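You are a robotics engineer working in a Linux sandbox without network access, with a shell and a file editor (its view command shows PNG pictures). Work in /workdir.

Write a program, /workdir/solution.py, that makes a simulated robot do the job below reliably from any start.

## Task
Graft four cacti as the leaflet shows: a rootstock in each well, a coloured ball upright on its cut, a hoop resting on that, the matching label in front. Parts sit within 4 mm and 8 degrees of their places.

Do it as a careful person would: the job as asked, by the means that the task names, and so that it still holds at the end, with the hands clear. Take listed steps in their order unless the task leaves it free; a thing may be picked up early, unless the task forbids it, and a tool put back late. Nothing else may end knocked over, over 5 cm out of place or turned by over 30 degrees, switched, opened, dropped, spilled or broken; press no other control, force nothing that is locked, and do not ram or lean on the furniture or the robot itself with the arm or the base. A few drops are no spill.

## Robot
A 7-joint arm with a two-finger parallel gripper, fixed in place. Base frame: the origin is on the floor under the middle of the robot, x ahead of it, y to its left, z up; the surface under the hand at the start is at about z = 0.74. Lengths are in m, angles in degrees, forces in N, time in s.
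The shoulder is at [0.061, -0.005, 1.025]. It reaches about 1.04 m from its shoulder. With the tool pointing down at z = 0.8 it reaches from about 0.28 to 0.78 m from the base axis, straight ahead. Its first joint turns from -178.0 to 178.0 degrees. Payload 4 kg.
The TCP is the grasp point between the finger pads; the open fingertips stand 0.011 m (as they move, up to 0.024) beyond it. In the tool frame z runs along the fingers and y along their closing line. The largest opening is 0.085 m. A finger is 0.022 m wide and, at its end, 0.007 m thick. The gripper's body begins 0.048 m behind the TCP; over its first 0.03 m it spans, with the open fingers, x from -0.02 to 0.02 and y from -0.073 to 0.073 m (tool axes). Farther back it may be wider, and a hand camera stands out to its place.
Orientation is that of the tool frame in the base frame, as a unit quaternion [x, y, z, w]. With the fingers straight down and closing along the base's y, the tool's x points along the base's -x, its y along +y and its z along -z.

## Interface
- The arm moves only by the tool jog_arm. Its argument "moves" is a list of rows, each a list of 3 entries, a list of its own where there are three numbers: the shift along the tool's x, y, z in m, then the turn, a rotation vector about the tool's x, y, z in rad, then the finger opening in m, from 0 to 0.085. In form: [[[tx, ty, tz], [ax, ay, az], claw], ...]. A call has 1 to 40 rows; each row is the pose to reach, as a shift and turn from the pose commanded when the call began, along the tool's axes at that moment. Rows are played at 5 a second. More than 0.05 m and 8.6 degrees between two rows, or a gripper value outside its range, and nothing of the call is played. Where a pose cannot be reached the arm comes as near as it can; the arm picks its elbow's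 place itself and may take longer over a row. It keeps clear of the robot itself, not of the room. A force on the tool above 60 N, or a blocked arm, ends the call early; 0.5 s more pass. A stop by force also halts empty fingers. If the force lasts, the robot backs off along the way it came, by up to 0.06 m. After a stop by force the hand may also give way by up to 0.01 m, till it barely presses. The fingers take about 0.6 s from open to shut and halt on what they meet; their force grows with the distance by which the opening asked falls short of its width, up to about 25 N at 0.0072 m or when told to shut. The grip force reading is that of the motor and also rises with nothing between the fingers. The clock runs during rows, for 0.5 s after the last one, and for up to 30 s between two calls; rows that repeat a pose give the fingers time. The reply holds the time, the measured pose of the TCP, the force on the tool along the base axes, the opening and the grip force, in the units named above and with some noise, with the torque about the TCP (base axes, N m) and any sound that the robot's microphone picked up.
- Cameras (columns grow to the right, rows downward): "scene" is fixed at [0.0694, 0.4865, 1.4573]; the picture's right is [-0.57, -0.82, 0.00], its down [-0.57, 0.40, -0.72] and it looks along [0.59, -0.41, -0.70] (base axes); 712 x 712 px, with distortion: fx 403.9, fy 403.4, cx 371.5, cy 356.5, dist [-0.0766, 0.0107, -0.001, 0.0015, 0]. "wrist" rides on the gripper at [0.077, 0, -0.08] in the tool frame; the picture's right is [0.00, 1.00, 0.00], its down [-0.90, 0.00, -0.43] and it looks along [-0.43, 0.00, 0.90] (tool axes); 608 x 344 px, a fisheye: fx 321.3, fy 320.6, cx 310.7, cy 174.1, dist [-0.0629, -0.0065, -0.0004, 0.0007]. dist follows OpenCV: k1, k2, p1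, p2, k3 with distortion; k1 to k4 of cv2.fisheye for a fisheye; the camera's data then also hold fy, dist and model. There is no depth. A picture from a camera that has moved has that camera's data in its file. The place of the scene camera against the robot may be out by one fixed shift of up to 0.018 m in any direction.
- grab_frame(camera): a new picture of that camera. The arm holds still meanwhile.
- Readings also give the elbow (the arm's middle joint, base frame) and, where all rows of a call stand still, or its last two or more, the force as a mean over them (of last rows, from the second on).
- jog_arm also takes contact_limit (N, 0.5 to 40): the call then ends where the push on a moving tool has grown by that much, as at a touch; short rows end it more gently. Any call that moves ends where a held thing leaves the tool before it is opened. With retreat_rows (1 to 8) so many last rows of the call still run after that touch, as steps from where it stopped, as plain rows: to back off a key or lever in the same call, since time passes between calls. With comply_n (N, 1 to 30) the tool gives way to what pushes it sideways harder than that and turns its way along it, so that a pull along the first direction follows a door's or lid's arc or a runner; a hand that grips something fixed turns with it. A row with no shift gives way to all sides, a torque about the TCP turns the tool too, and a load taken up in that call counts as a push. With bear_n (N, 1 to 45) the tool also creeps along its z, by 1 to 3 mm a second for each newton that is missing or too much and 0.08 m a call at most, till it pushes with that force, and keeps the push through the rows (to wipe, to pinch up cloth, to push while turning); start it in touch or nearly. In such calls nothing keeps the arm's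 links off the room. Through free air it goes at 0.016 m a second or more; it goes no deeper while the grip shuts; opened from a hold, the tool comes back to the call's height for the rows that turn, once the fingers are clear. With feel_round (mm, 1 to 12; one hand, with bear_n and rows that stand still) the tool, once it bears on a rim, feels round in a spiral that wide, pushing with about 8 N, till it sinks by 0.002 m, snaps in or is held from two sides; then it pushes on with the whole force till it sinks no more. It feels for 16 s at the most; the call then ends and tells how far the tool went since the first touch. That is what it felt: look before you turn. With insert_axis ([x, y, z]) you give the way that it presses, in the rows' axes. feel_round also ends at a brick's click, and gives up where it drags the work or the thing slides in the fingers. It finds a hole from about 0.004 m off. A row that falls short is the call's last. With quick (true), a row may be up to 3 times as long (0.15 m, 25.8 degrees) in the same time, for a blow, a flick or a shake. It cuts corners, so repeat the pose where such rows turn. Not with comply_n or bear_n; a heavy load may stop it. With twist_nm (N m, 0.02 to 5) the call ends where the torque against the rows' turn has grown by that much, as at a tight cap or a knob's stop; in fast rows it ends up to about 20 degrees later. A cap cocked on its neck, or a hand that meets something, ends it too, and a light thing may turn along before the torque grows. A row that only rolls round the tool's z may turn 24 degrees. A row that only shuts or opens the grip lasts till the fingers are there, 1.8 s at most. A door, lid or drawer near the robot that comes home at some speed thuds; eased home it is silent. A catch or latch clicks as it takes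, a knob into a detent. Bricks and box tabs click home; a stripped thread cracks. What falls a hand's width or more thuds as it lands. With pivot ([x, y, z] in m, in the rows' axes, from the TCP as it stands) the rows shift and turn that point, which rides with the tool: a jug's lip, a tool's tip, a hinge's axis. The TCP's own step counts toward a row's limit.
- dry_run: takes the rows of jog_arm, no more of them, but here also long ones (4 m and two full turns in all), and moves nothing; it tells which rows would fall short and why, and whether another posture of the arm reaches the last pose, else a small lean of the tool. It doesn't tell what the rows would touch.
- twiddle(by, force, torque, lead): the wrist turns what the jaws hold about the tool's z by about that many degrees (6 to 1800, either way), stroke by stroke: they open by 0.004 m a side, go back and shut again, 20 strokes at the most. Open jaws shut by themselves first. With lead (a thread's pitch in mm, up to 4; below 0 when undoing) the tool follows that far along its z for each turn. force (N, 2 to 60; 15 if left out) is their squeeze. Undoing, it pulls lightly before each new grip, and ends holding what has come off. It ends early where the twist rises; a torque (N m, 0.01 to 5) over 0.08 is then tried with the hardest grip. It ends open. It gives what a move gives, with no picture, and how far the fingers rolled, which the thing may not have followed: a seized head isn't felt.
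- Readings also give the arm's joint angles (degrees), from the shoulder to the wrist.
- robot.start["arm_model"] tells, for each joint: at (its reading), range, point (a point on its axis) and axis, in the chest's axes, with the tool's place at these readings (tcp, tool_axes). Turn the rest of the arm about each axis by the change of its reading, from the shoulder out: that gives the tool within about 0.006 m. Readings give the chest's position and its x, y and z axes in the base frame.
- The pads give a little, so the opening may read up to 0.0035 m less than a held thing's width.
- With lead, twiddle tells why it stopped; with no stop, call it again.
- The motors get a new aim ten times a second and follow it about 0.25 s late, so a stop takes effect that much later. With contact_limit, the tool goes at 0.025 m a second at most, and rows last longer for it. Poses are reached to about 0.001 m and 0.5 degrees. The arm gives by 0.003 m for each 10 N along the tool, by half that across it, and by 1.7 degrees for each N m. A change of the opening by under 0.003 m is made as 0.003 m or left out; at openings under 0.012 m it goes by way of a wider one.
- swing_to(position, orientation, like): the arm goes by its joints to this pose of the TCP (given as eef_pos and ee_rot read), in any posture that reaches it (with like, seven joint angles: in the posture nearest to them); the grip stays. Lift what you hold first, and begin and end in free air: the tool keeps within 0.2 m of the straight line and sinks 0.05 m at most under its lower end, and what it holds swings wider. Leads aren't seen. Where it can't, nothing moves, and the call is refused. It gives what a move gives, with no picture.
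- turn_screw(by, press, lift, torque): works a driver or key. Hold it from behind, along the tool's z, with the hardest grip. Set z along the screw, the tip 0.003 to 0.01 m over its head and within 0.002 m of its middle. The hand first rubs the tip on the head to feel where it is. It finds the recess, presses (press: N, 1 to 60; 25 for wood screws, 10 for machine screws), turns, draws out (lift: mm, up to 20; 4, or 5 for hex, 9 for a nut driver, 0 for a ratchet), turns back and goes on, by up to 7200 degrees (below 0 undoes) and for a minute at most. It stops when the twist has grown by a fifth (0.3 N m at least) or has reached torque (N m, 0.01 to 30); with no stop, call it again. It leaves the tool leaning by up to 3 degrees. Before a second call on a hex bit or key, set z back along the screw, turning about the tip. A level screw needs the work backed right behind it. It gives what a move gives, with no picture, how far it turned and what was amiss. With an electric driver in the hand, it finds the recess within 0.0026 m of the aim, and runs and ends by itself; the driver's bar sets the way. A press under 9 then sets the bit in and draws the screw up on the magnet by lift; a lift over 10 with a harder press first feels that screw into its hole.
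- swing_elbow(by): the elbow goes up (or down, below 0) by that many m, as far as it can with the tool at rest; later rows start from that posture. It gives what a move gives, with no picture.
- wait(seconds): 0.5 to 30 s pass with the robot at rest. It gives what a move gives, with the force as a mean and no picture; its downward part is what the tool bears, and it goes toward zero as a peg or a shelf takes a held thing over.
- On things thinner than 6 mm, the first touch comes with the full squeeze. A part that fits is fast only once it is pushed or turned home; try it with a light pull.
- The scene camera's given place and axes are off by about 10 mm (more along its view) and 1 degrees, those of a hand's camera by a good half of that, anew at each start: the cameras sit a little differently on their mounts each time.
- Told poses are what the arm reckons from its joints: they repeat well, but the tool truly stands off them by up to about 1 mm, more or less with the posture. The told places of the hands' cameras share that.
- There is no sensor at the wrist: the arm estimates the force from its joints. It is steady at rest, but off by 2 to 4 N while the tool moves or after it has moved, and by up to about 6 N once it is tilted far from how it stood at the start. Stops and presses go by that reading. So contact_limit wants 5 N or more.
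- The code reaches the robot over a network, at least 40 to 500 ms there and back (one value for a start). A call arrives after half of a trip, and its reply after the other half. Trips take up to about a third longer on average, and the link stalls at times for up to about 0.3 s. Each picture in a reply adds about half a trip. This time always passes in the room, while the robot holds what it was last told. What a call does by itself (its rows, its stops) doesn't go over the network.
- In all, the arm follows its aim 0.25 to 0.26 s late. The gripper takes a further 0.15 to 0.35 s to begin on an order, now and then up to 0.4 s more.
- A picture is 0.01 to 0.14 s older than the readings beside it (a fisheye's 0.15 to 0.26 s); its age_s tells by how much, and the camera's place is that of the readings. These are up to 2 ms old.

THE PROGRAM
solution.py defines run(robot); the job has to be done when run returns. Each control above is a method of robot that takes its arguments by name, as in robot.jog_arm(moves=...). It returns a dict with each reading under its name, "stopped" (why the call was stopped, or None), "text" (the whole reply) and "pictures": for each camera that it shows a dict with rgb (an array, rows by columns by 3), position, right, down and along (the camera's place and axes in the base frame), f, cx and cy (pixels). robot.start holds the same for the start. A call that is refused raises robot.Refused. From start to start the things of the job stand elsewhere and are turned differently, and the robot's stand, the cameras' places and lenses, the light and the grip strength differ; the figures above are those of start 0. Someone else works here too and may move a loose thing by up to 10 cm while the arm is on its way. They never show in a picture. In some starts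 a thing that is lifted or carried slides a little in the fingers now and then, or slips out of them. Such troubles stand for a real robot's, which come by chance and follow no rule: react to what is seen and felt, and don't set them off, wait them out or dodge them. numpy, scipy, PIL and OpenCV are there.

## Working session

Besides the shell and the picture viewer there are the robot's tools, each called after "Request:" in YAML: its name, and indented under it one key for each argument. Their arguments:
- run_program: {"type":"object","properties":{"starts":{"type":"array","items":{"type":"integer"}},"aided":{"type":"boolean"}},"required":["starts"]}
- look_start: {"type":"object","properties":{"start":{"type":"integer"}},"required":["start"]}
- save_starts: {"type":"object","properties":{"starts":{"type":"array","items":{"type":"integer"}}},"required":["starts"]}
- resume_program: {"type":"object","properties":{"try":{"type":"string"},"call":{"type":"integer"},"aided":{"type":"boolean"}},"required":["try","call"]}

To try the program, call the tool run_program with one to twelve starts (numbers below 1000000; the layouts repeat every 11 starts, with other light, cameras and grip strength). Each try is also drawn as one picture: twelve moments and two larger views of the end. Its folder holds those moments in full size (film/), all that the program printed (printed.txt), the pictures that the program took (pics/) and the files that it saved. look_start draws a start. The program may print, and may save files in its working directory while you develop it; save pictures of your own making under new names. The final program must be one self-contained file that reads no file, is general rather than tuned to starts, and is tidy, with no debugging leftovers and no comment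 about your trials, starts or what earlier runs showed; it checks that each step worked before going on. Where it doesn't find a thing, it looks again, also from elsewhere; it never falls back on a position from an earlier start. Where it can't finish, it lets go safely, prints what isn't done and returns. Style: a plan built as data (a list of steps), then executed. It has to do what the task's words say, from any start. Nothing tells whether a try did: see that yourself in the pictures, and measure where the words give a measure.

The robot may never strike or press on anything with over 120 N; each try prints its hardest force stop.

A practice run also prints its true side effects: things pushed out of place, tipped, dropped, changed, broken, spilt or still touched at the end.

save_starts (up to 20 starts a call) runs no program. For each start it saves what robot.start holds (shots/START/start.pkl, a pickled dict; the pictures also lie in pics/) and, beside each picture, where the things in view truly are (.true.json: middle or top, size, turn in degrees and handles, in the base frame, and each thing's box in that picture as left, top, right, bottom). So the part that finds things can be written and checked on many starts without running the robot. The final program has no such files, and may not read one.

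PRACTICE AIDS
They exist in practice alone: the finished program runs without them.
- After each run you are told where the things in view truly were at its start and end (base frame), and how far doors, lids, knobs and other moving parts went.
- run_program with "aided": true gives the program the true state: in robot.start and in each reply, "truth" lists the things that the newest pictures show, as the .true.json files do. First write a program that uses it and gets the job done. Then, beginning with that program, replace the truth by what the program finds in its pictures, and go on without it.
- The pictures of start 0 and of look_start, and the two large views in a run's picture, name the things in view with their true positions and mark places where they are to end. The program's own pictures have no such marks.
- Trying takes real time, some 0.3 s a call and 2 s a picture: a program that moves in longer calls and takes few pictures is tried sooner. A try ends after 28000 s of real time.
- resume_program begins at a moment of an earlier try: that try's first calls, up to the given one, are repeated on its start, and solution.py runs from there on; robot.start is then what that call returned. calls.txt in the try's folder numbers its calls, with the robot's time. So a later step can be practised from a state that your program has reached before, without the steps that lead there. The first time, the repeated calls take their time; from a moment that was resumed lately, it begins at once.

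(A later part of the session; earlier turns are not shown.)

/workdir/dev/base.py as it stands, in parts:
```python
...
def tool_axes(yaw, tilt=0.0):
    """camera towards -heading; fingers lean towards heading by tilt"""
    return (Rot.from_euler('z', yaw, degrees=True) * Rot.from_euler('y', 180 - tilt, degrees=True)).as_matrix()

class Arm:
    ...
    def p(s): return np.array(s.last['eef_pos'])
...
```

View /workdir/v/m1.png

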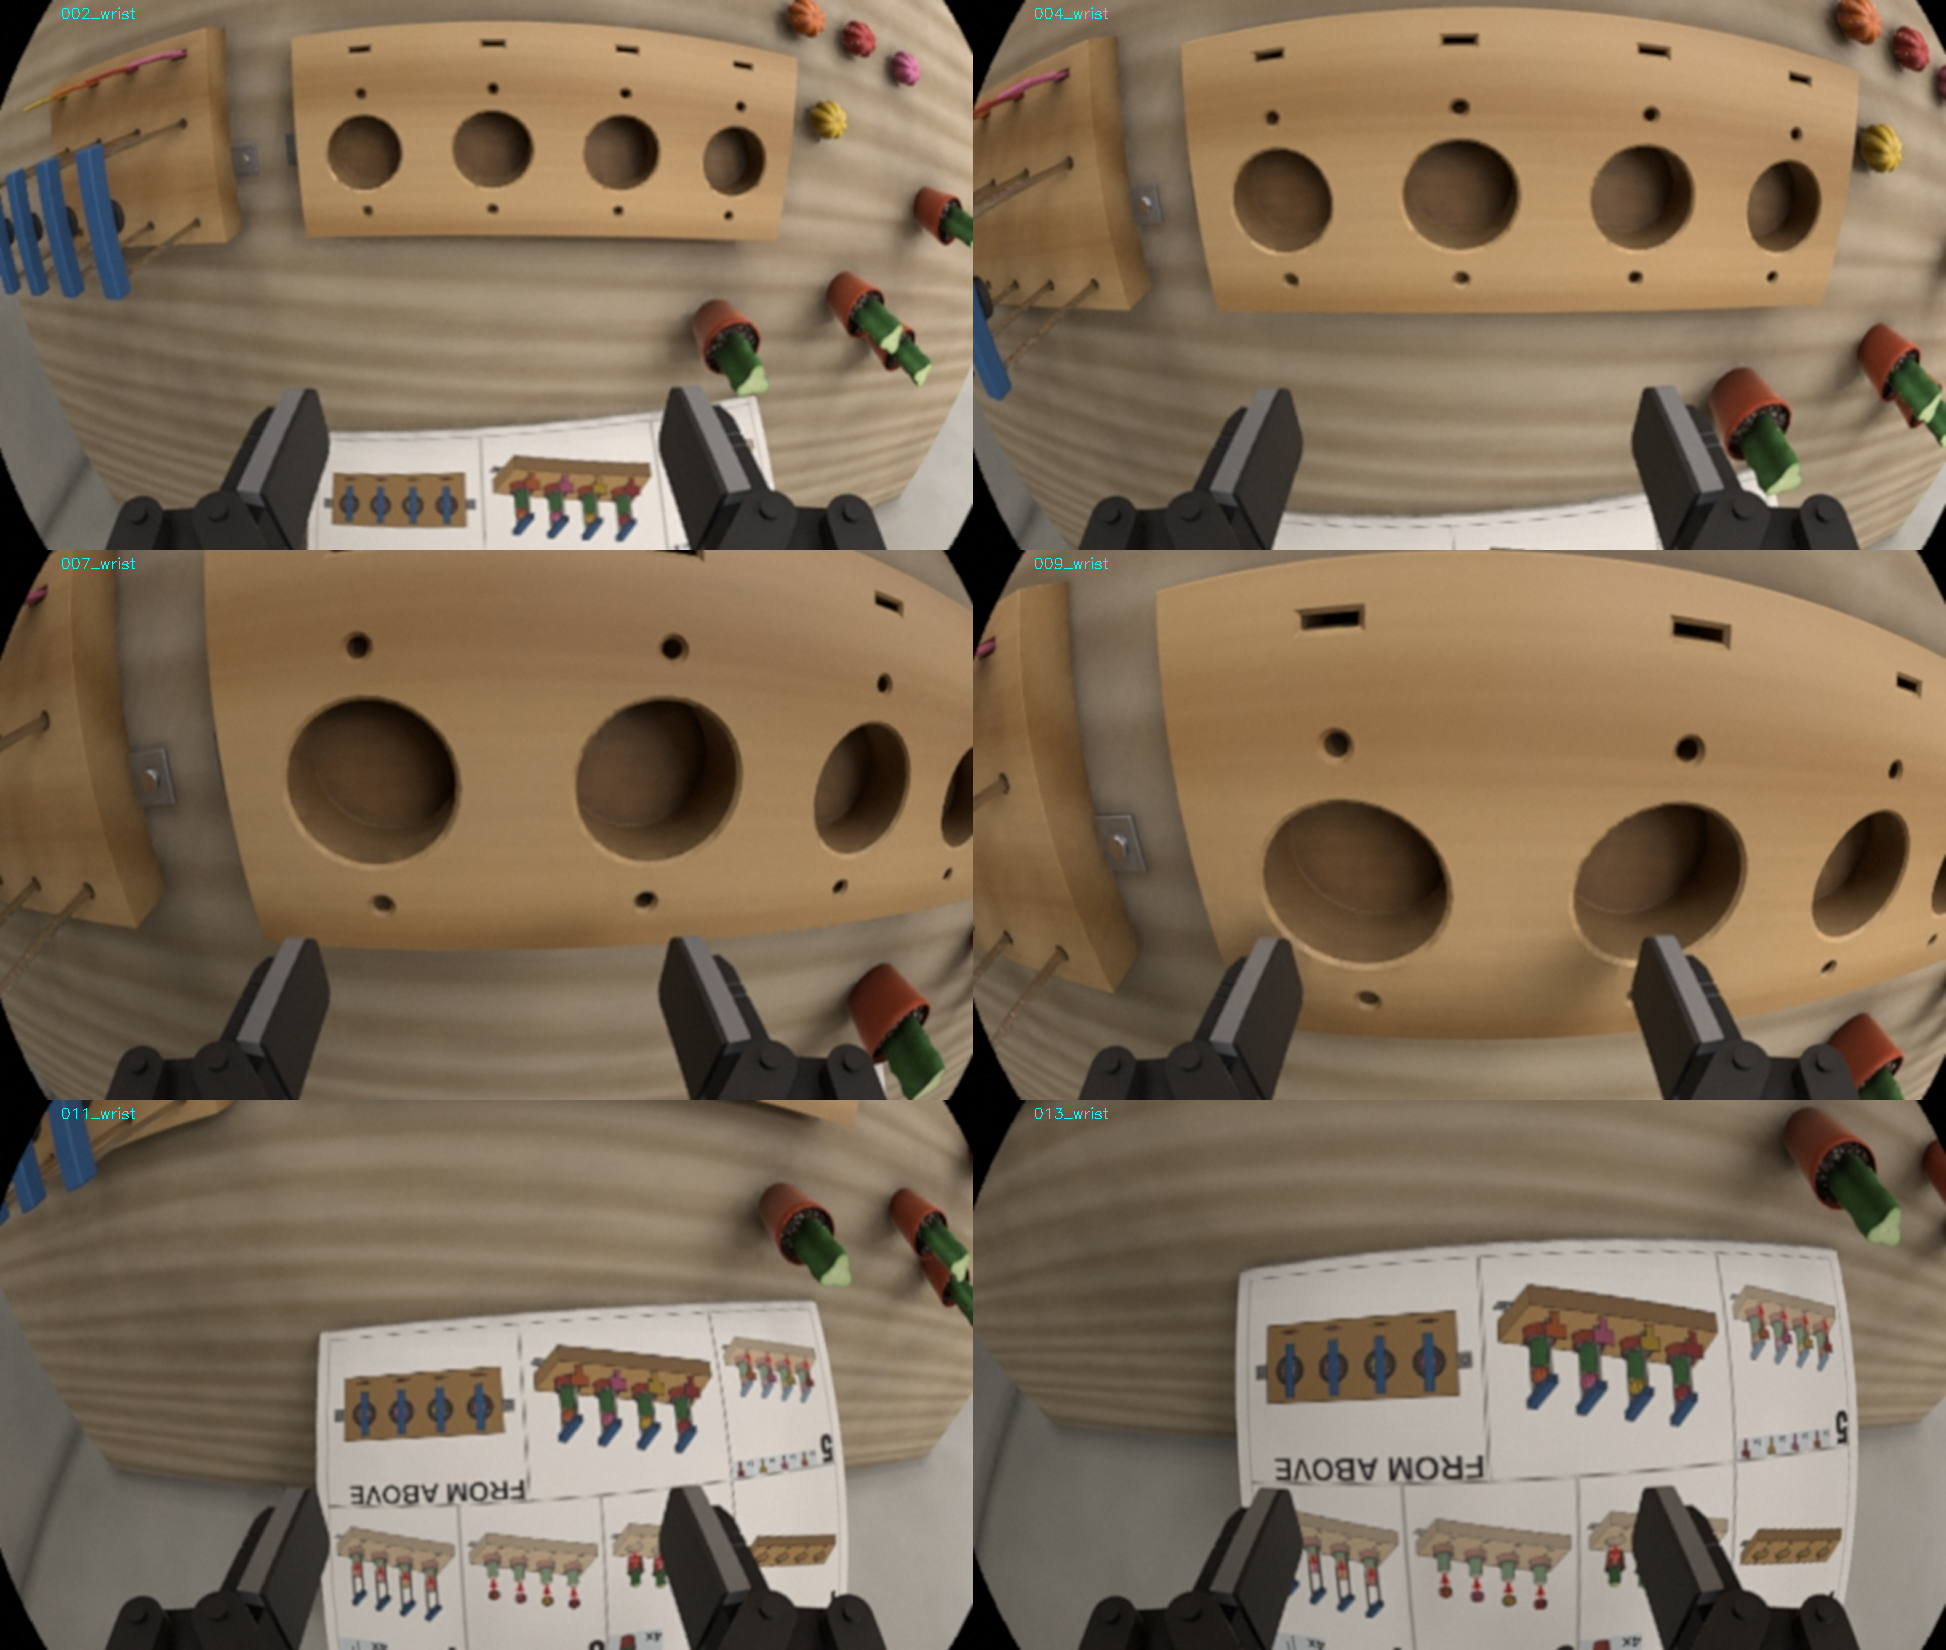

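View /workdir/v/m2.png

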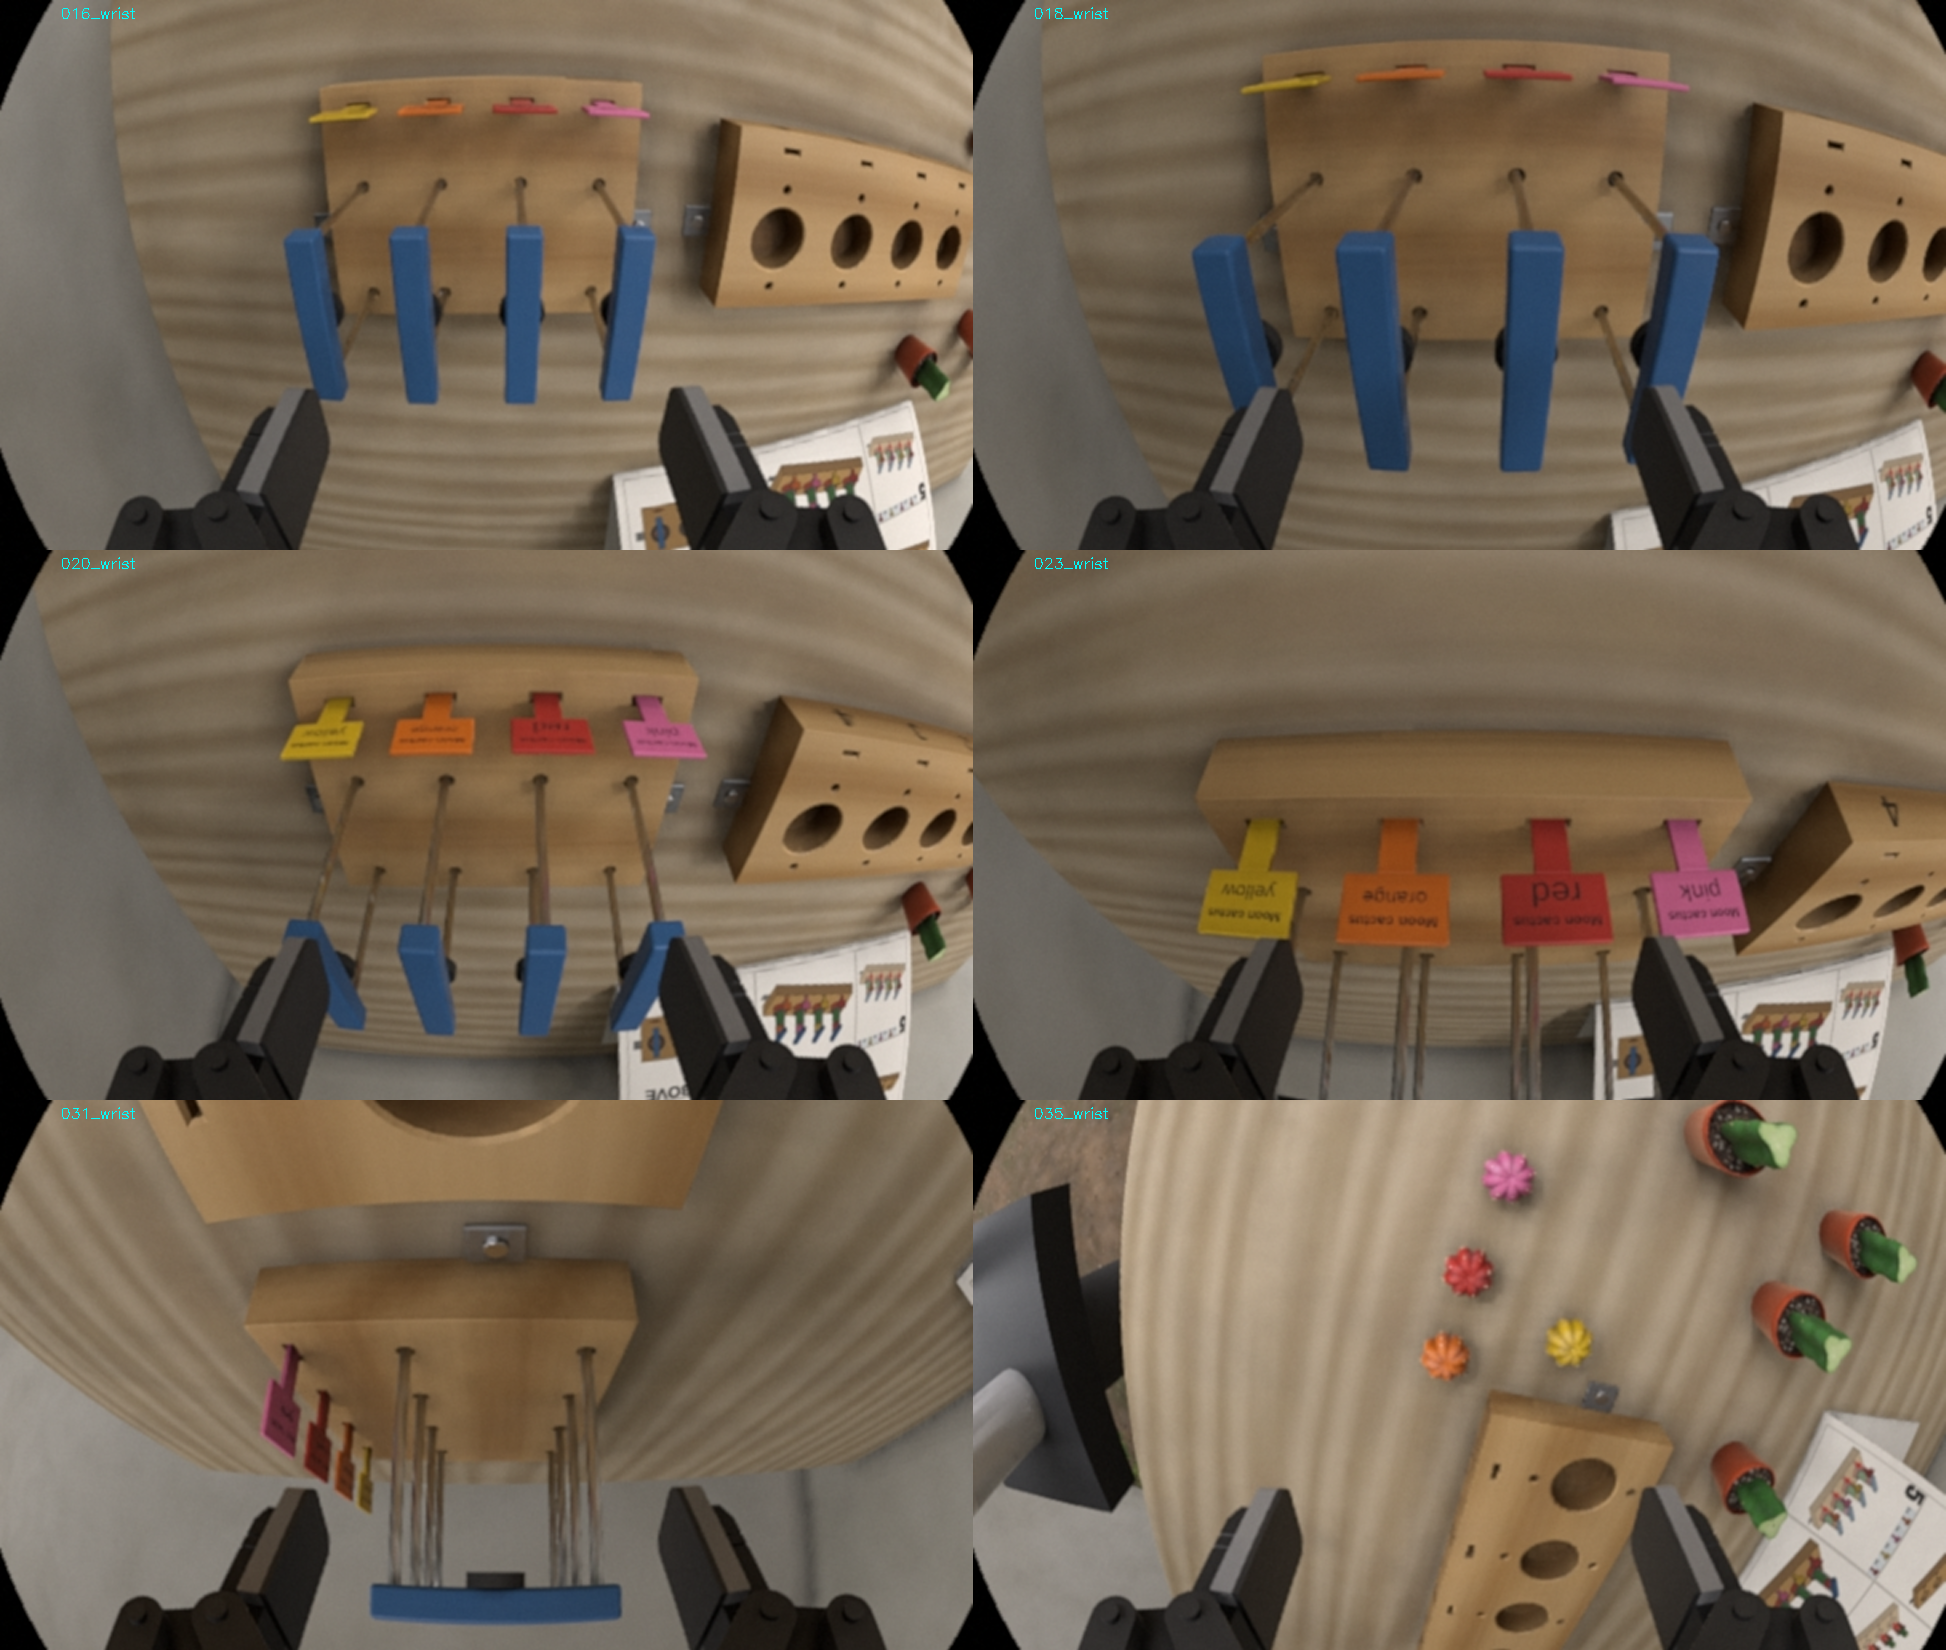

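View /workdir/v/m3.png

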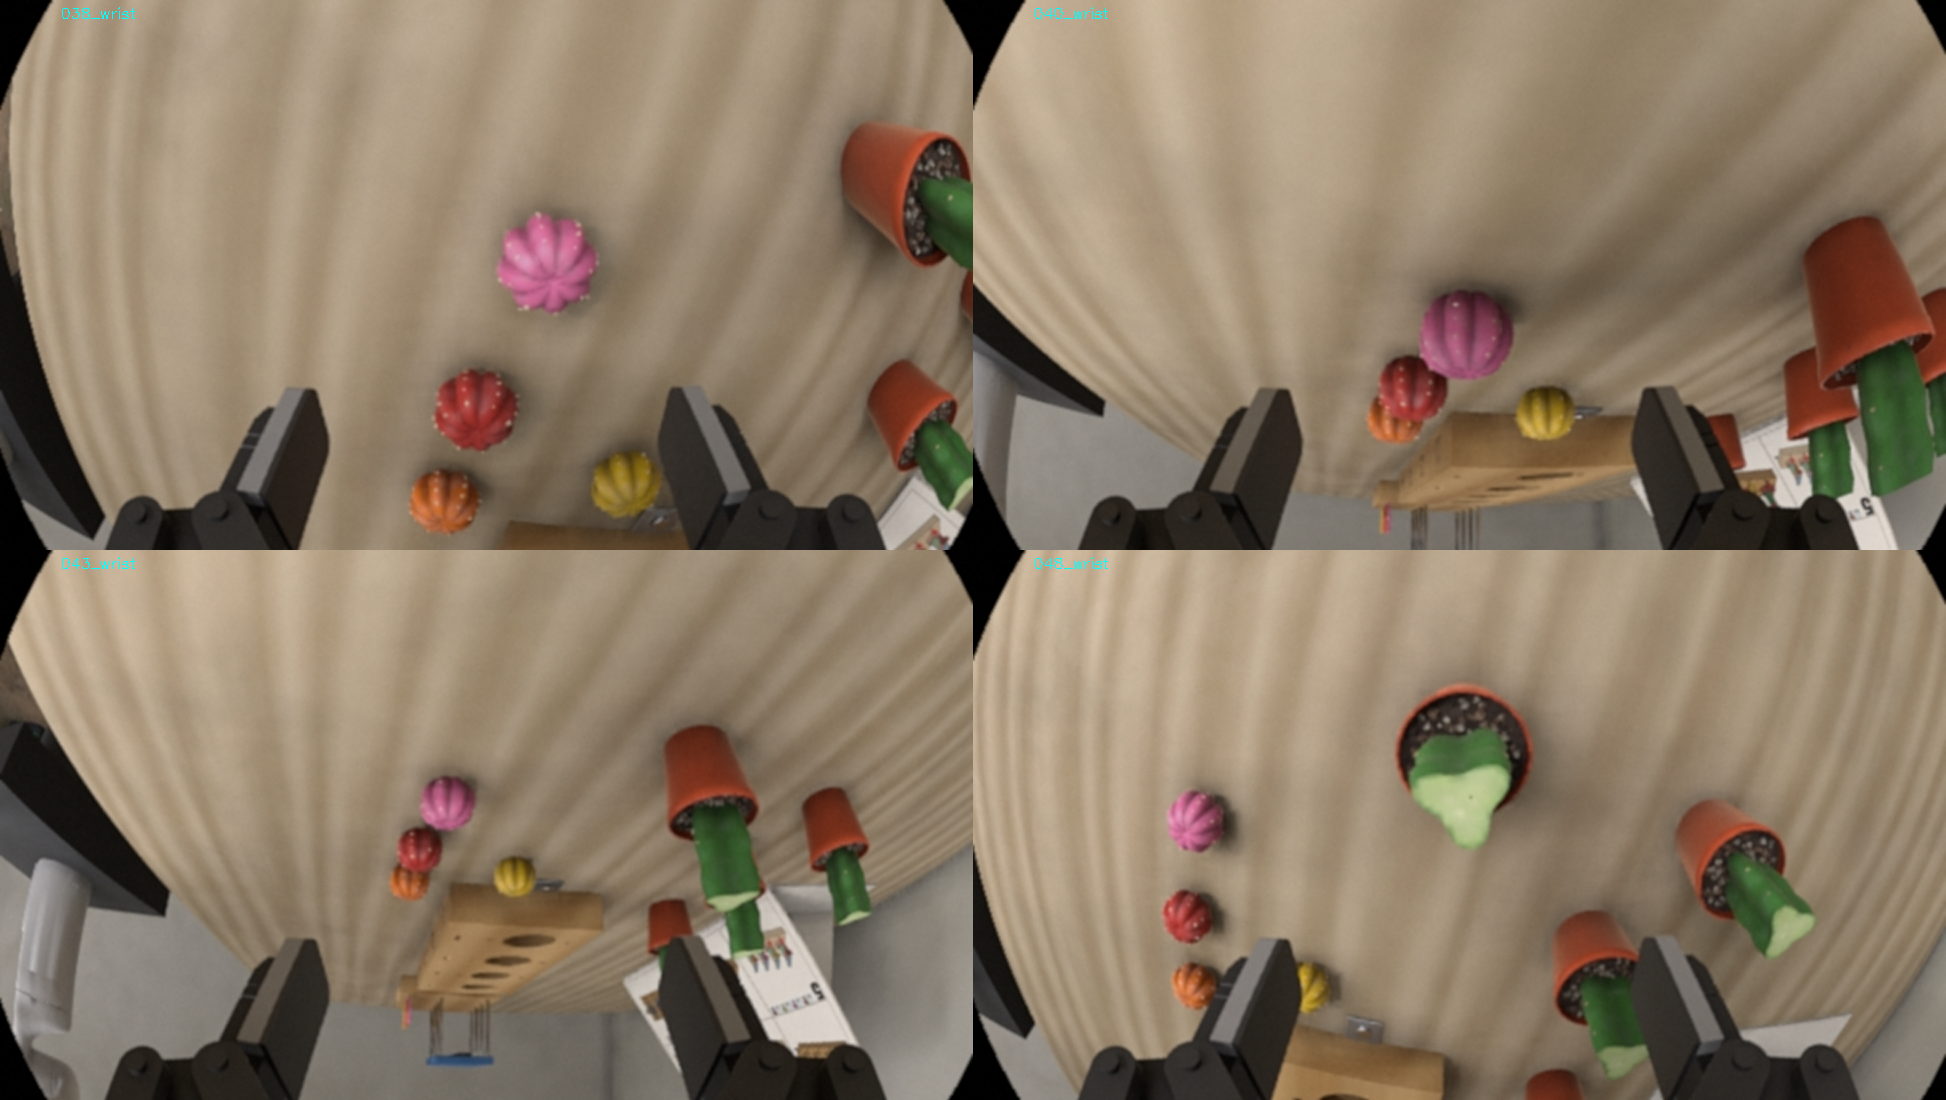

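```bash
cd /workdir; ls runs/003_start0/film; head -12 runs/003_start0/calls.txt | cut -c1-200; python3 -c "
import cv2; im=cv2.imread('runs/003_start0/film.png'); print(im.shape); h=im.shape[0]
cv2.imwrite('v/f.png',im[int(h*0.5):])"
cat > dev/cam.py <<'EOF'
import numpy as np, cv2, pickle
from scipy.spatial.transform import Rotation as Rot
class View:
    def __init__(s,pic,corr=np.zeros(6)):
        s.pic=pic; s.rgb=np.asarray(pic['rgb'])
        M=np.array([pic['right'],pic['down'],pic['along']]).T
        u,_,vt=np.linalg.svd(M); s.R0=u@vt; s.p0=np.array(pic['position'])
        s.K=np.array([[pic['f'],0,pic['cx']],[0,pic['fy'],pic['cy']],[0,0,1]]); s.D=np.array(pic['dist'],float)
        s.set(corr)
    def set(s,c):
        s.p=s.p0+s.R0@c[:3]; s.R=s.R0@Rot.from_rotvec(c[3:6]).as_matrix()
    def proj(s,P):
        P=np.asarray(P,float); q=(P-s.p)@s.R
        r=np.hypot(q[...,0],q[...,1])+1e-12; t=np.arctan2(r,q[...,2]); t2=t*t; k=s.D
        td=t*(1+t2*(k[0]+t2*(k[1]+t2*(k[2]+t2*k[3]))))
        return np.stack([s.K[0,0]*td*q[...,0]/r+s.K[0,2],s.K[1,1]*td*q[...,1]/r+s.K[1,2]],-1)
    def ray(s,uv):
        uv=np.asarray(uv,float); x=(uv[...,0]-s.K[0,2])/s.K[0,0]; y=(uv[...,1]-s.K[1,2])/s.K[1,1]
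        td=np.hypot(x,y)+1e-12; t=td.copy(); k=s.D
        for _ in range(15):
            t2=t*t; t=td/(1+t2*(k[0]+t2*(k[1]+t2*(k[2]+t2*k[3]))))
        return np.stack([np.sin(t)*x/td,np.sin(t)*y/td,np.cos(t)],-1)@s.R.T
    def hit(s,uv,z):
        d=s.ray(uv); return s.p+d*((z-s.p[2])/d[...,2])[...,None]
    def ortho(s,o,ex,ey,xr,yr,res):
        X,Y=np.meshgrid(np.arange(xr[0],xr[1],res),np.arange(yr[0],yr[1],res))
        uv=s.proj(np.asarray(o)+X[...,None]*np.asarray(ex)+Y[...,None]*np.asarray(ey)).astype(np.float32)
        return cv2.remap(s.rgb,uv[...,0],uv[...,1],cv2.INTER_CUBIC)
EOF
cat > dev/m1.py <<'EOF'
import sys; sys.path.insert(0,'dev')
from cam import *
from scipy.optimize import least_squares
np.set_printoptions(precision=4,suppress=True,linewidth=150)
log=pickle.load(open('runs/003_start0/log.pkl','rb'))
V=[View(r['pictures']['wrist']) for l,r in log if 'wrist' in r['pictures']]
L=[l for l,r in log if 'wrist' in r['pictures']]
for v,l in zip(V,L):
    R=Rot.from_quat(l['ee_rot']).as_matrix(); print(R.T@(v.p0-l['eef_pos']), Rot.from_matrix(R.T@v.R0).as_euler('zyx',degrees=True), v.pic['age_s'])
def P(x,y,i): return np.array([(x-(i%2)*973+0.5)/1.6-0.5,(y-(i//2%3)*550+0.5)/1.6-0.5])
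obs={0:{'s':[(359,49),(493,43),(627,49),(743,65)],'f':[(361,93),(493,88),(625,93),(741,106)],'b':[(368,210),(493,209),(618,211),(728,215)]},
1:{'s':[(1268,54),(1459,39),(1653,50),(1800,78)],'f':[(1272,118),(1459,106),(1651,114),(1796,133)],'b':[(1291,279),(1461,278),(1635,277),(1772,276)]},
2:{'f':[(358,645),(674,648),(884,684)],'b':[(383,904),(646,900),(840,886)]},
3:{'s':[(1332,618),(1701,631),(1909,684)],'f':[(1337,744),(1689,749),(1895,770)],'b':[(1368,999)]},
6:{'s':[(793,151),(867,163),(921,175)],'f':[(787,189),(861,198),(917,206)],'b':[(768,285),(842,284),(898,284)]}}
for i,o in obs.items():
    for k,pts in o.items():
        X=V[i].hit(np.array([P(*p,i) for p in pts]),0.775)
        Rz=Rot.from_euler('z',13,degrees=True).as_matrix()
        print(i,k,(X@Rz.T)[:,:2].ravel())
for k in 'sfb':
  for j in range(4):
    A=np.zeros((3,3));b=np.zeros(3)
    for i,o in obs.items():
        if k in o and j<len(o[k]):
            d=V[i].ray(P(*o[k][j],i)); M=np.eye(3)-np.outer(d,d); A+=M; b+=M@V[i].p
    print(k,j,Rz@np.linalg.solve(A,b))
EOF
python3 dev/m1.py
```

```text
00_0s.png
01_5s.png
02_13s.png
03_13s.png
04_18s.png
05_32s.png
06_34s.png
07_41s.png
08_46s.png
09_46s.png
10_46s.png
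11_50s.png
1 2.0 s jog_arm
2 2.1 s grab_frame
3 3.6 s jog_arm
4 3.7 s grab_frame
5 5.2 s jog_arm
6 5.2 s grab_frame
7 6.3 s jog_arm
8 6.4 s grab_frame
9 8.5 s jog_arm
10 8.6 s grab_frame
11 9.9 s jog_arm
12 10.0 s grab_frame
(1000, 1280, 3)
[ 0.0775  0.0004 -0.0812] [ 90.2425 -25.4231   0.0835] 0.177
[ 0.0772  0.0004 -0.0811] [ 89.9813 -25.4128  -0.0243] 0.181
[ 0.0771  0.0004 -0.0811] [ 89.9168 -25.4506  -0.038 ] 0.162
[ 0.0771  0.0004 -0.0809] [ 90.0171 -25.4705   0.0312] 0.186
[ 0.0772  0.0004 -0.0812] [ 89.9301 -25.4507  -0.0171] 0.18
[ 0.0772  0.     -0.081 ] [ 89.8634 -25.4252  -0.1049] 0.184
[ 0.0771  0.0003 -0.0808] [ 89.877  -25.4592   0.0014] 0.172
[ 0.077   0.0005 -0.0809] [ 90.0209 -25.4243   0.0409] 0.186
[ 0.0775  0.0002 -0.0813] [ 89.8804 -25.4443  -0.0146] 0.177
[ 0.0775  0.0007 -0.081 ] [ 89.9385 -25.473    0.0126] 0.184
[ 0.0772  0.0004 -0.0813] [ 89.953  -25.4818  -0.126 ] 0.168
[ 0.077   0.0005 -0.081 ] [ 89.9313 -25.4023   0.0383] 0.164
[ 0.0772  0.0006 -0.0808] [ 89.9361 -25.4689   0.0233] 0.185
[ 0.0773  0.0004 -0.0808] [ 89.9295 -25.5377   0.0236] 0.176
[ 0.0766  0.0011 -0.0807] [ 89.9833 -25.4374   0.0599] 0.177
[ 0.0772  0.0003 -0.0806] [ 89.9428 -25.5438   0.0289] 0.169
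0 s [ 0.5634 -0.1386  0.5642 -0.0581  0.5645  0.0218  0.565   0.1017]
0 f [ 0.5916 -0.1382  0.592  -0.0583  0.5925  0.0212  0.593   0.1018]
0 b [ 0.6675 -0.1387  0.6682 -0.0587  0.6687  0.0209  0.6688  0.1005]
1 s [ 0.5646 -0.1389  0.5647 -0.0589  0.5646  0.0207  0.5644  0.1007]
1 f [ 0.5931 -0.1385  0.5926 -0.059   0.5926  0.021   0.5922  0.1007]
1 b [ 0.6687 -0.1384  0.6684 -0.0589  0.6681  0.0211  0.6676  0.1006]
2 f [ 0.5935 -0.138   0.5937 -0.0581  0.5935  0.0215]
2 b [ 0.6697 -0.1379  0.6692 -0.0579  0.6686  0.0215]
3 s [ 0.5656 -0.1378  0.5654 -0.0585  0.5653  0.0211]
3 f [ 0.5936 -0.1381  0.5932 -0.0587  0.5931  0.0206]
3 b [ 0.6692 -0.1383]
6 s [ 0.563  -0.1394  0.5626 -0.0603  0.5629  0.0182]
6 f [ 0.591  -0.1401  0.5915 -0.0608  0.5913  0.0204]
6 b [ 0.6663 -0.1407  0.6661 -0.0604  0.6668  0.02  ]
s 0 [ 0.5642 -0.1387  0.774 ]
s 1 [ 0.5643 -0.0583  0.7732]
s 2 [0.5644 0.022  0.7729]
s 3 [0.5646 0.1038 0.771 ]
f 0 [ 0.5928 -0.1387  0.7734]
f 1 [ 0.5928 -0.0584  0.7735]
f 2 [0.5927 0.0214 0.7745]
f 3 [0.593  0.1044 0.77  ]
b 0 [ 0.6686 -0.1386  0.7743]
b 1 [ 0.6682 -0.0587  0.7745]
b 2 [0.6681 0.0211 0.7748]
b 3 [0.669  0.1018 0.7729]
```

View /workdir/v/f.png

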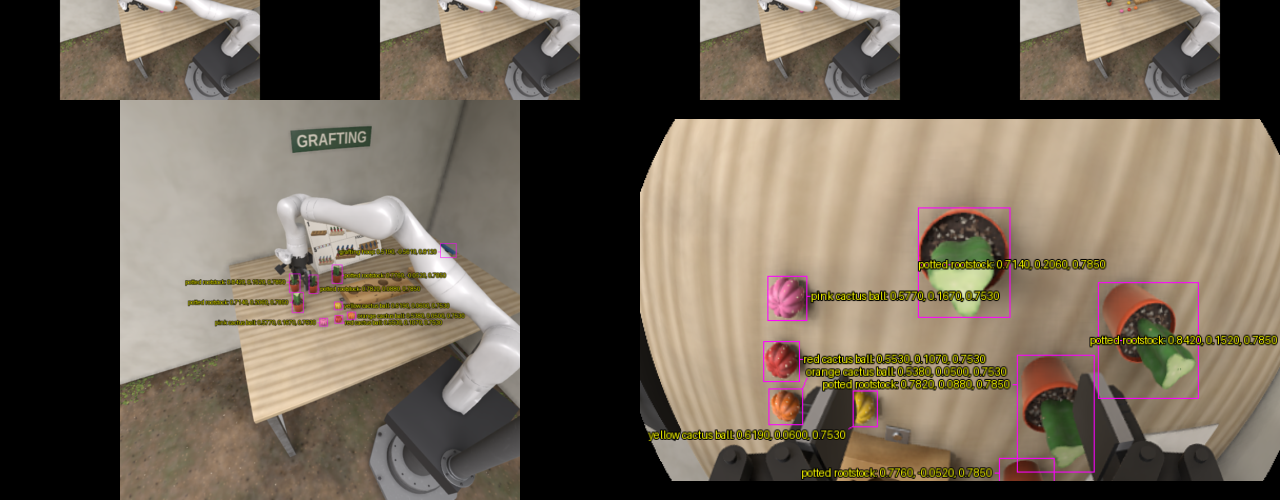

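```bash
cd /workdir; cat > dev/m2.py <<'EOF'
import sys; sys.path.insert(0,'dev')
from cam import *
log=pickle.load(open('runs/003_start0/log.pkl','rb'))
V=[View(r['pictures']['wrist']) for l,r in log if 'wrist' in r['pictures']]
Rz=Rot.from_euler('z',-13,degrees=True).as_matrix(); ex,ey,ez=Rz.T
def grid(v,o,a,b,xr,yr,res,st=0.005):
    im=v.ortho(o,a,b,xr,yr,res)[...,::-1].copy()
    im=np.clip(im*1.3,0,255).astype(np.uint8); ov=im.copy()
    for x in np.arange(np.ceil(xr[0]/st),xr[1]/st):
        c=int(round((x*st-xr[0])/res)); cv2.line(ov,(c,0),(c,9999),(255,255,0),1)
    for y in np.arange(np.ceil(yr[0]/st),yr[1]/st):
        c=int(round((y*st-yr[0])/res)); cv2.line(ov,(0,c),(9999,c),(255,255,0),1)
    im=cv2.addWeighted(im,0.8,ov,0.2,0)
    for x in np.arange(np.ceil(xr[0]/st/2),xr[1]/st/2):
        cv2.putText(im,'%d'%round(x*st*2000),(int((x*st*2-xr[0])/res)-8,12),0,0.4,(255,255,255),1)
    for y in np.arange(np.ceil(yr[0]/st/2),yr[1]/st/2):
        cv2.putText(im,'%d'%round(y*st*2000),(0,int((y*st*2-yr[0])/res)+4),0,0.4,(255,255,255),1)
    return im
ims=[grid(V[3],Rz@[0.631,-0.1383,0.774],ey,ex,(-0.05,0.03),(-0.09,0.06),0.00017),
grid(V[9],[0.455,-0.442,0.74],ey,-ez,(-0.025,0.025),(-0.09,-0.01),0.00015),
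grid(V[10],[0.553,-0.415,0.74],ex,-ez,(-0.11,0.06),(-0.16,-0.01),0.00025),
grid(V[13],[0.714,0.206,0.74],[0.62,0.78,0],-ez,(-0.035,0.035),(-0.1,0.02),0.0002)]
H=max(i.shape[0] for i in ims)
cv2.imwrite('v/g.png',np.hstack([cv2.copyMakeBorder(i,0,H-i.shape[0],0,5,0) for i in ims]))
print(V[13].p,V[10].p,V[3].p)
EOF
python3 dev/m2.py
```

```text
[0.5775 0.32   0.8228] [ 0.5954 -0.2323  0.8718] [ 0.5247 -0.2328  0.8806]
```

View /workdir/v/g.png

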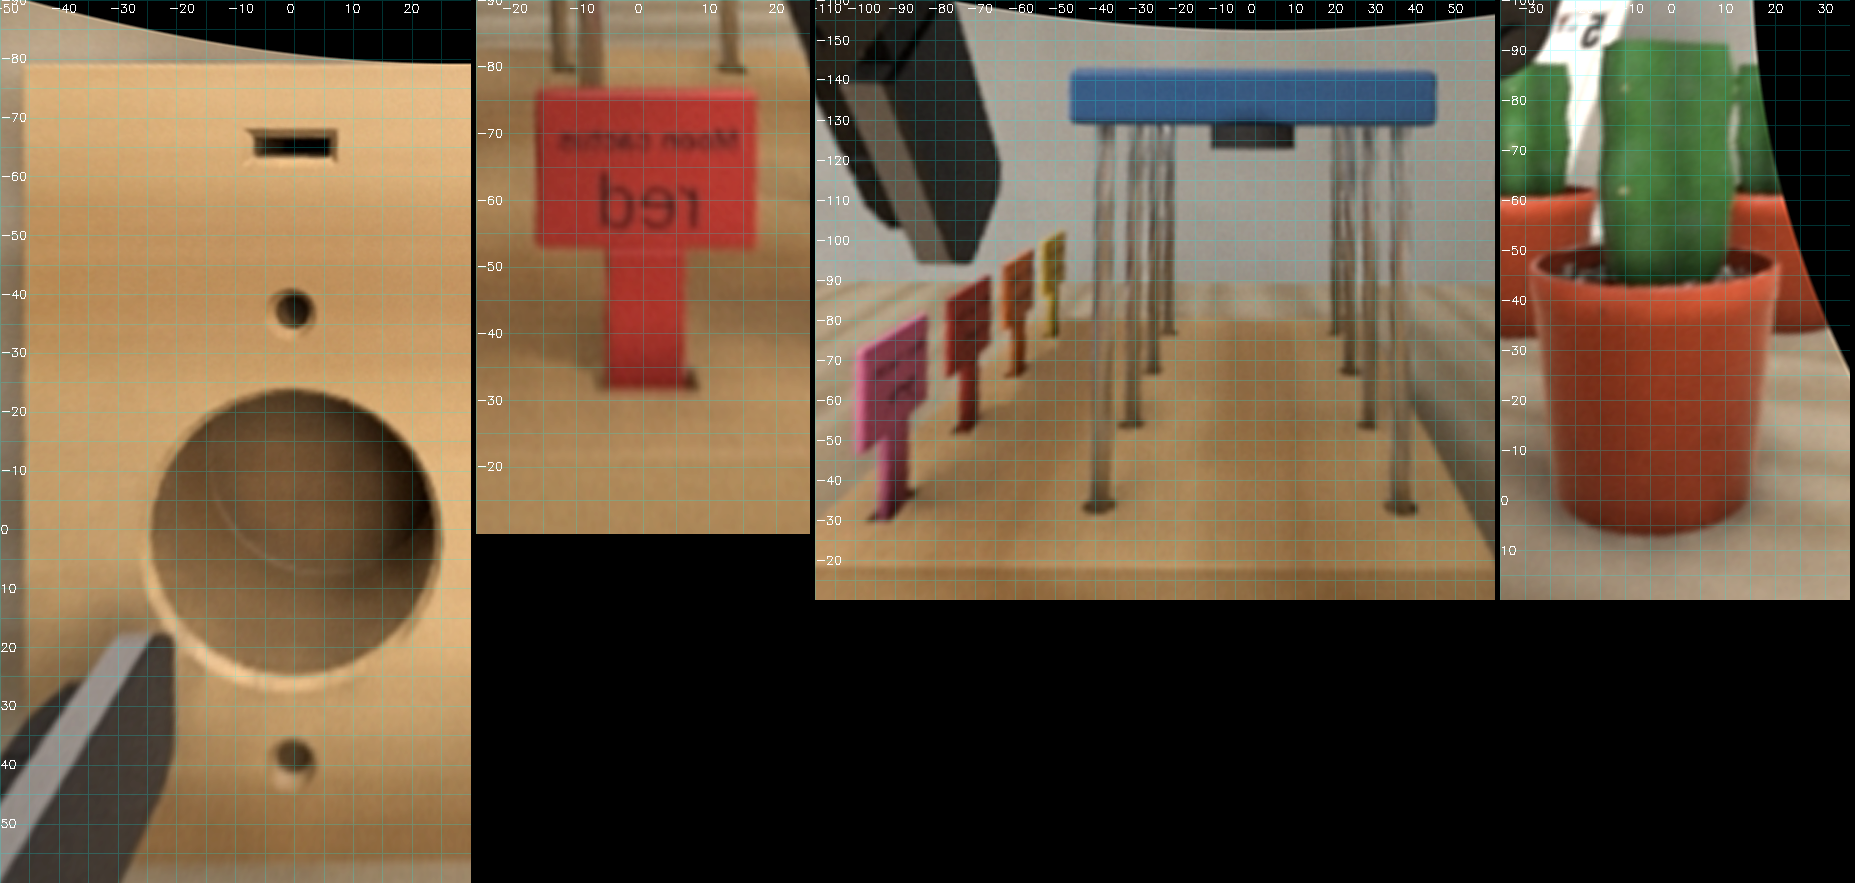

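```bash
cd /workdir; cat dev/base.py > solution.py; cat >> solution.py <<'EOF'
def run(robot):
    a = Arm(robot)
    R = tool_axes(-13, 15)
    cp, cR = a.p, a.R
    def cmd(p, R2, n=1, hold=0, tag=''):
        nonlocal cp, cR
        d = cR.T @ (np.asarray(p) - cp); w = Rot.from_matrix(cR.T @ R2).as_rotvec()
        rows = [[list(map(float, d * k / n)), list(map(float, w * k / n)), 0.085] for k in range(1, n + 1)]
        a.last = robot.jog_arm(moves=rows + [rows[-1]] * hold)
        cp, cR = np.array(p, float), R2
        print(tag, np.round(cp, 4), 'err', np.round((a.p - cp) * 1000, 1), np.round(np.degrees(Rot.from_matrix(a.R @ cR.T).as_rotvec()), 2), a.last['clock'])
    def wait():
        a.last = robot.wait(seconds=0.5)
        print('   wait', np.round((a.p - cp) * 1000, 1), np.round(np.degrees(Rot.from_matrix(a.R @ cR.T).as_rotvec()), 2), a.last['wrist_force'])
    P = np.array([0.6, -0.2, 0.93])
    cmd(P + [0, 0, 0.03], R, 8); wait(); wait(); wait()
    cmd(P, R, 3); wait(); wait()
    for ax in range(3):
        for k in (0.5, 1, 1.5, 2, 1.5, 1, 0.5, 0):
            cmd(P + np.eye(3)[ax] * k * 0.001, R)
    for k in (0.2, 0.4, 0.6, 0.4, 0.2, 0):
        cmd(P, Rot.from_euler('x', k, degrees=True).as_matrix() @ R, tag='rx%.1f' % k)
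    for k in (5, 10, 15, 20, 30, 40):
        cmd(P - [0, 0, k * 0.001], R, 2)
    for q in ([0.5, -0.4, 0.95], [0.6, -0.2, 0.96], [0.6, -0.2, 0.93], [0.6, -0.1, 0.96], [0.6, -0.2, 0.96], [0.6, -0.2, 0.93]):
        cmd(q, R, 8); wait()
    for y in (-0.1, 0, 0.1, 0.2, 0.3, 0.2, 0.1, 0, -0.1, -0.2):
        cmd([0.6, y, 0.96], tool_axes(0, 10), 5); print(a.last['joint angles'], a.last['elbow'])
EOF
```

```text
(no output)
```

Request:
run_program:
  starts: [0]
  aided: true

```text
start 0: the program ran to its end; ended at 76 s after 65 calls; force stops 0; side effects: none; picture: runs/004_start0/film.png
truly, at the start (base frame, m): potted rootstock middle [0.776, -0.052, 0.785], turned -69.0 degrees; red cactus ball middle [0.553, 0.107, 0.753], turned -122.0 degrees; grafting hoop middle [0.553, -0.415, 0.812], turned -13.0 degrees; red plant label middle [0.455, -0.442, 0.782], turned -103.0 degrees; potted rootstock middle [0.714, 0.206, 0.785], turned -80.0 degrees; yellow cactus ball middle [0.619, 0.06, 0.753], turned -114.0 degrees; grafting hoop middle [0.542, -0.464, 0.812], turned -13.0 degrees; yellow plant label middle [0.432, -0.539, 0.782], turned -103.0 degrees; potted rootstock middle [0.782, 0.088, 0.785], turned -95.0 degrees; pink cactus ball middle [0.577, 0.167, 0.753], turned -79.0 degrees; grafting hoop middle [0.53, -0.513, 0.812], turned -13.0 degrees; pink plant label middle [0.466, -0.393, 0.782], turned -103.0 degrees; potted rootstock middle [0.842, 0.152, 0.785], turned -110.0 degrees; orange cactus ball middle [0.538, 0.05, 0.753], turned -127.0 degrees; grafting hoop middle [0.519, -0.561, 0.812], turned -13.0 degrees; orange plant label middle [0.443, -0.49, 0.782], turned -103.0 degrees
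truly, at the end (base frame, m): potted rootstock middle [0.776, -0.052, 0.785], turned -69.0 degrees; red cactus ball middle [0.553, 0.107, 0.753], turned -122.0 degrees; grafting hoop middle [0.553, -0.415, 0.812], turned -13.0 degrees; red plant label middle [0.455, -0.442, 0.782], turned -103.0 degrees; potted rootstock middle [0.714, 0.206, 0.785], turned -80.0 degrees; yellow cactus ball middle [0.619, 0.06, 0.753], turned -114.0 degrees; grafting hoop middle [0.542, -0.464, 0.812], turned -13.0 degrees; yellow plant label middle [0.432, -0.539, 0.782], turned -103.0 degrees; potted rootstock middle [0.782, 0.088, 0.785], turned -95.0 degrees; pink cactus ball middle [0.577, 0.167, 0.753], turned -79.0 degrees; grafting hoop middle [0.53, -0.513, 0.812], turned -13.0 degrees; pink plant label middle [0.466, -0.393, 0.782], turned -103.0 degrees; potted rootstock middle [0.842, 0.152, 0.785], turned -110.0 degrees; orange cactus ball middle [0.538, 0.05, 0.753], turned -127.0 degrees; grafting hoop middle [0.519, -0.561, 0.812], turned -13.0 degrees; orange plant label middle [0.443, -0.49, 0.782], turned -103.0 degrees
.3 -0.3] [ 0.04  0.3  -0.21] 35.0
 [ 0.6  -0.2   0.92] err [-0.1 -0.4  0.3] [ 0.04  0.3  -0.21] 36.0
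 [ 0.6   -0.2    0.915] err [-0.2 -0.1  0.1] [ 0.04  0.3  -0.21] 37.0
 [ 0.6  -0.2   0.91] err [-0.4  0.1 -0.2] [ 0.04  0.3  -0.21] 38.0
 [ 0.6 -0.2  0.9] err [ 0.   0.2 -0.3] [ 0.04  0.3  -0.21] 39.0
 [ 0.6  -0.2   0.89] err [-0.7 -0.6 -0.1] [ 0.04  0.3  -0.21] 40.1
 [ 0.5  -0.4   0.95] err [-0.5  0.1 -0.3] [ 0.13  0.29 -0.08] 42.3
   wait [-0.5  0.1 -0.3] [ 0.02  0.19 -0.21] [-0.6, 0.2, -0.1]
 [ 0.6  -0.2   0.96] err [-0.4 -0.4  0.1] [ 0.01  0.19 -0.09] 45.6
   wait [-0.3 -0.3  0.1] [ 0.11  0.07 -0.08] [-0.8, -1.0, -0.4]
 [ 0.6  -0.2   0.93] err [-0.3 -0.2 -0.3] [ 0.12  0.18 -0.08] 49.0
   wait [-0.3 -0.3 -0.1] [ 0.11  0.07 -0.08] [-1.3, -0.2, -0.8]
 [ 0.6  -0.1   0.96] err [-0.3 -0.3  0.2] [-0.01  0.08 -0.09] 52.3
   wait [-0.2 -0.3 -0.2] [ 0.12  0.18 -0.08] [-0.7, -0.7, -0.7]
 [ 0.6  -0.2   0.96] err [-0.8 -0.2 -0.2] [ 0.23  0.17 -0.06] 55.7
   wait [-0.7  0.   0.1] [ 0.11  0.07 -0.08] [-0.2, 1.3, -0.9]
 [ 0.6  -0.2   0.93] err [-0.3 -0.3 -0.4] [ 0.12  0.18 -0.08] 59.0
   wait [-0.2 -0.4  0.1] [ 0.11  0.07 -0.08] [-0.2, 0.2, 0.7]
 [ 0.6  -0.1   0.96] err [-0.2 -0.7 -0.4] [-0.11  0.13 -0.01] 61.7
[4.3, 30.8, 25.9, 84.5, -18.5, 58.8, -154.3] [0.278, 0.0099, 1.385]
 [0.6  0.   0.96] err [ 0.2 -0.5  0.1] [-0.1   0.02 -0.12] 63.3
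[17.0, 29.6, 27.0, 86.8, -16.5, 57.2, -166.5] [0.2629, 0.0561, 1.3891]
 [0.6  0.1  0.96] err [-0.5 -0.6 -0.6] [-0.1   0.13 -0.12] 64.9
[36.7, 33.5, 41.7, 85.1, -24.5, 60.3, -171.4] [0.253, 0.1349, 1.3729]
 [0.6  0.2  0.96] err [ 0.3 -0.6 -0.1] [-0.1   0.02 -0.12] 66.5
[53.8, 43.4, 60.9, 78.7, -38.7, 69.4, -173.0] [0.2401, 0.2312, 1.3271]
 [0.6  0.3  0.96] err [-0.1  0.3 -0.2] [-0.1   0.02 -0.12] 68.2
[63.4, 59.7, 84.9, 67.5, -60.7, 87.1, -175.5] [0.2342, 0.323, 1.2321]
 [0.6  0.2  0.96] err [-0.2  0.  -0.4] [ 0.24  0.02 -0.09] 69.8
[59.6, 55.7, 85.5, 79.2, -59.0, 83.0, -161.0] [0.2469, 0.297, 1.257]
 [0.6  0.1  0.96] err [-0.5 -0.1 -0.5] [ 0.24  0.02 -0.09] 71.6
[52.1, 52.4, 85.1, 85.8, -57.6, 80.3, -148.1] [0.2761, 0.2589, 1.277]
 [0.6  0.   0.96] err [-0.7  0.2 -0.5] [ 0.24  0.02 -0.09] 73.2
[41.5, 50.4, 83.7, 87.9, -57.1, 79.4, -136.3] [0.3129, 0.209, 1.2881]
 [ 0.6  -0.1   0.96] err [-0.2 -0.6 -0.1] [ 0.24  0.02 -0.09] 74.8
[28.1, 49.7, 80.7, 85.6, -57.2, 80.0, -126.6] [0.3521, 0.1439, 1.292]
 [ 0.6  -0.2   0.96] err [-0.9 -0.7 -0.3] [ 0.24  0.02 -0.09] 76.4
[13.5, 50.9, 77.1, 79.0, -58.1, 82.3, -119.4] [0.3839, 0.0671, 1.2848]
```

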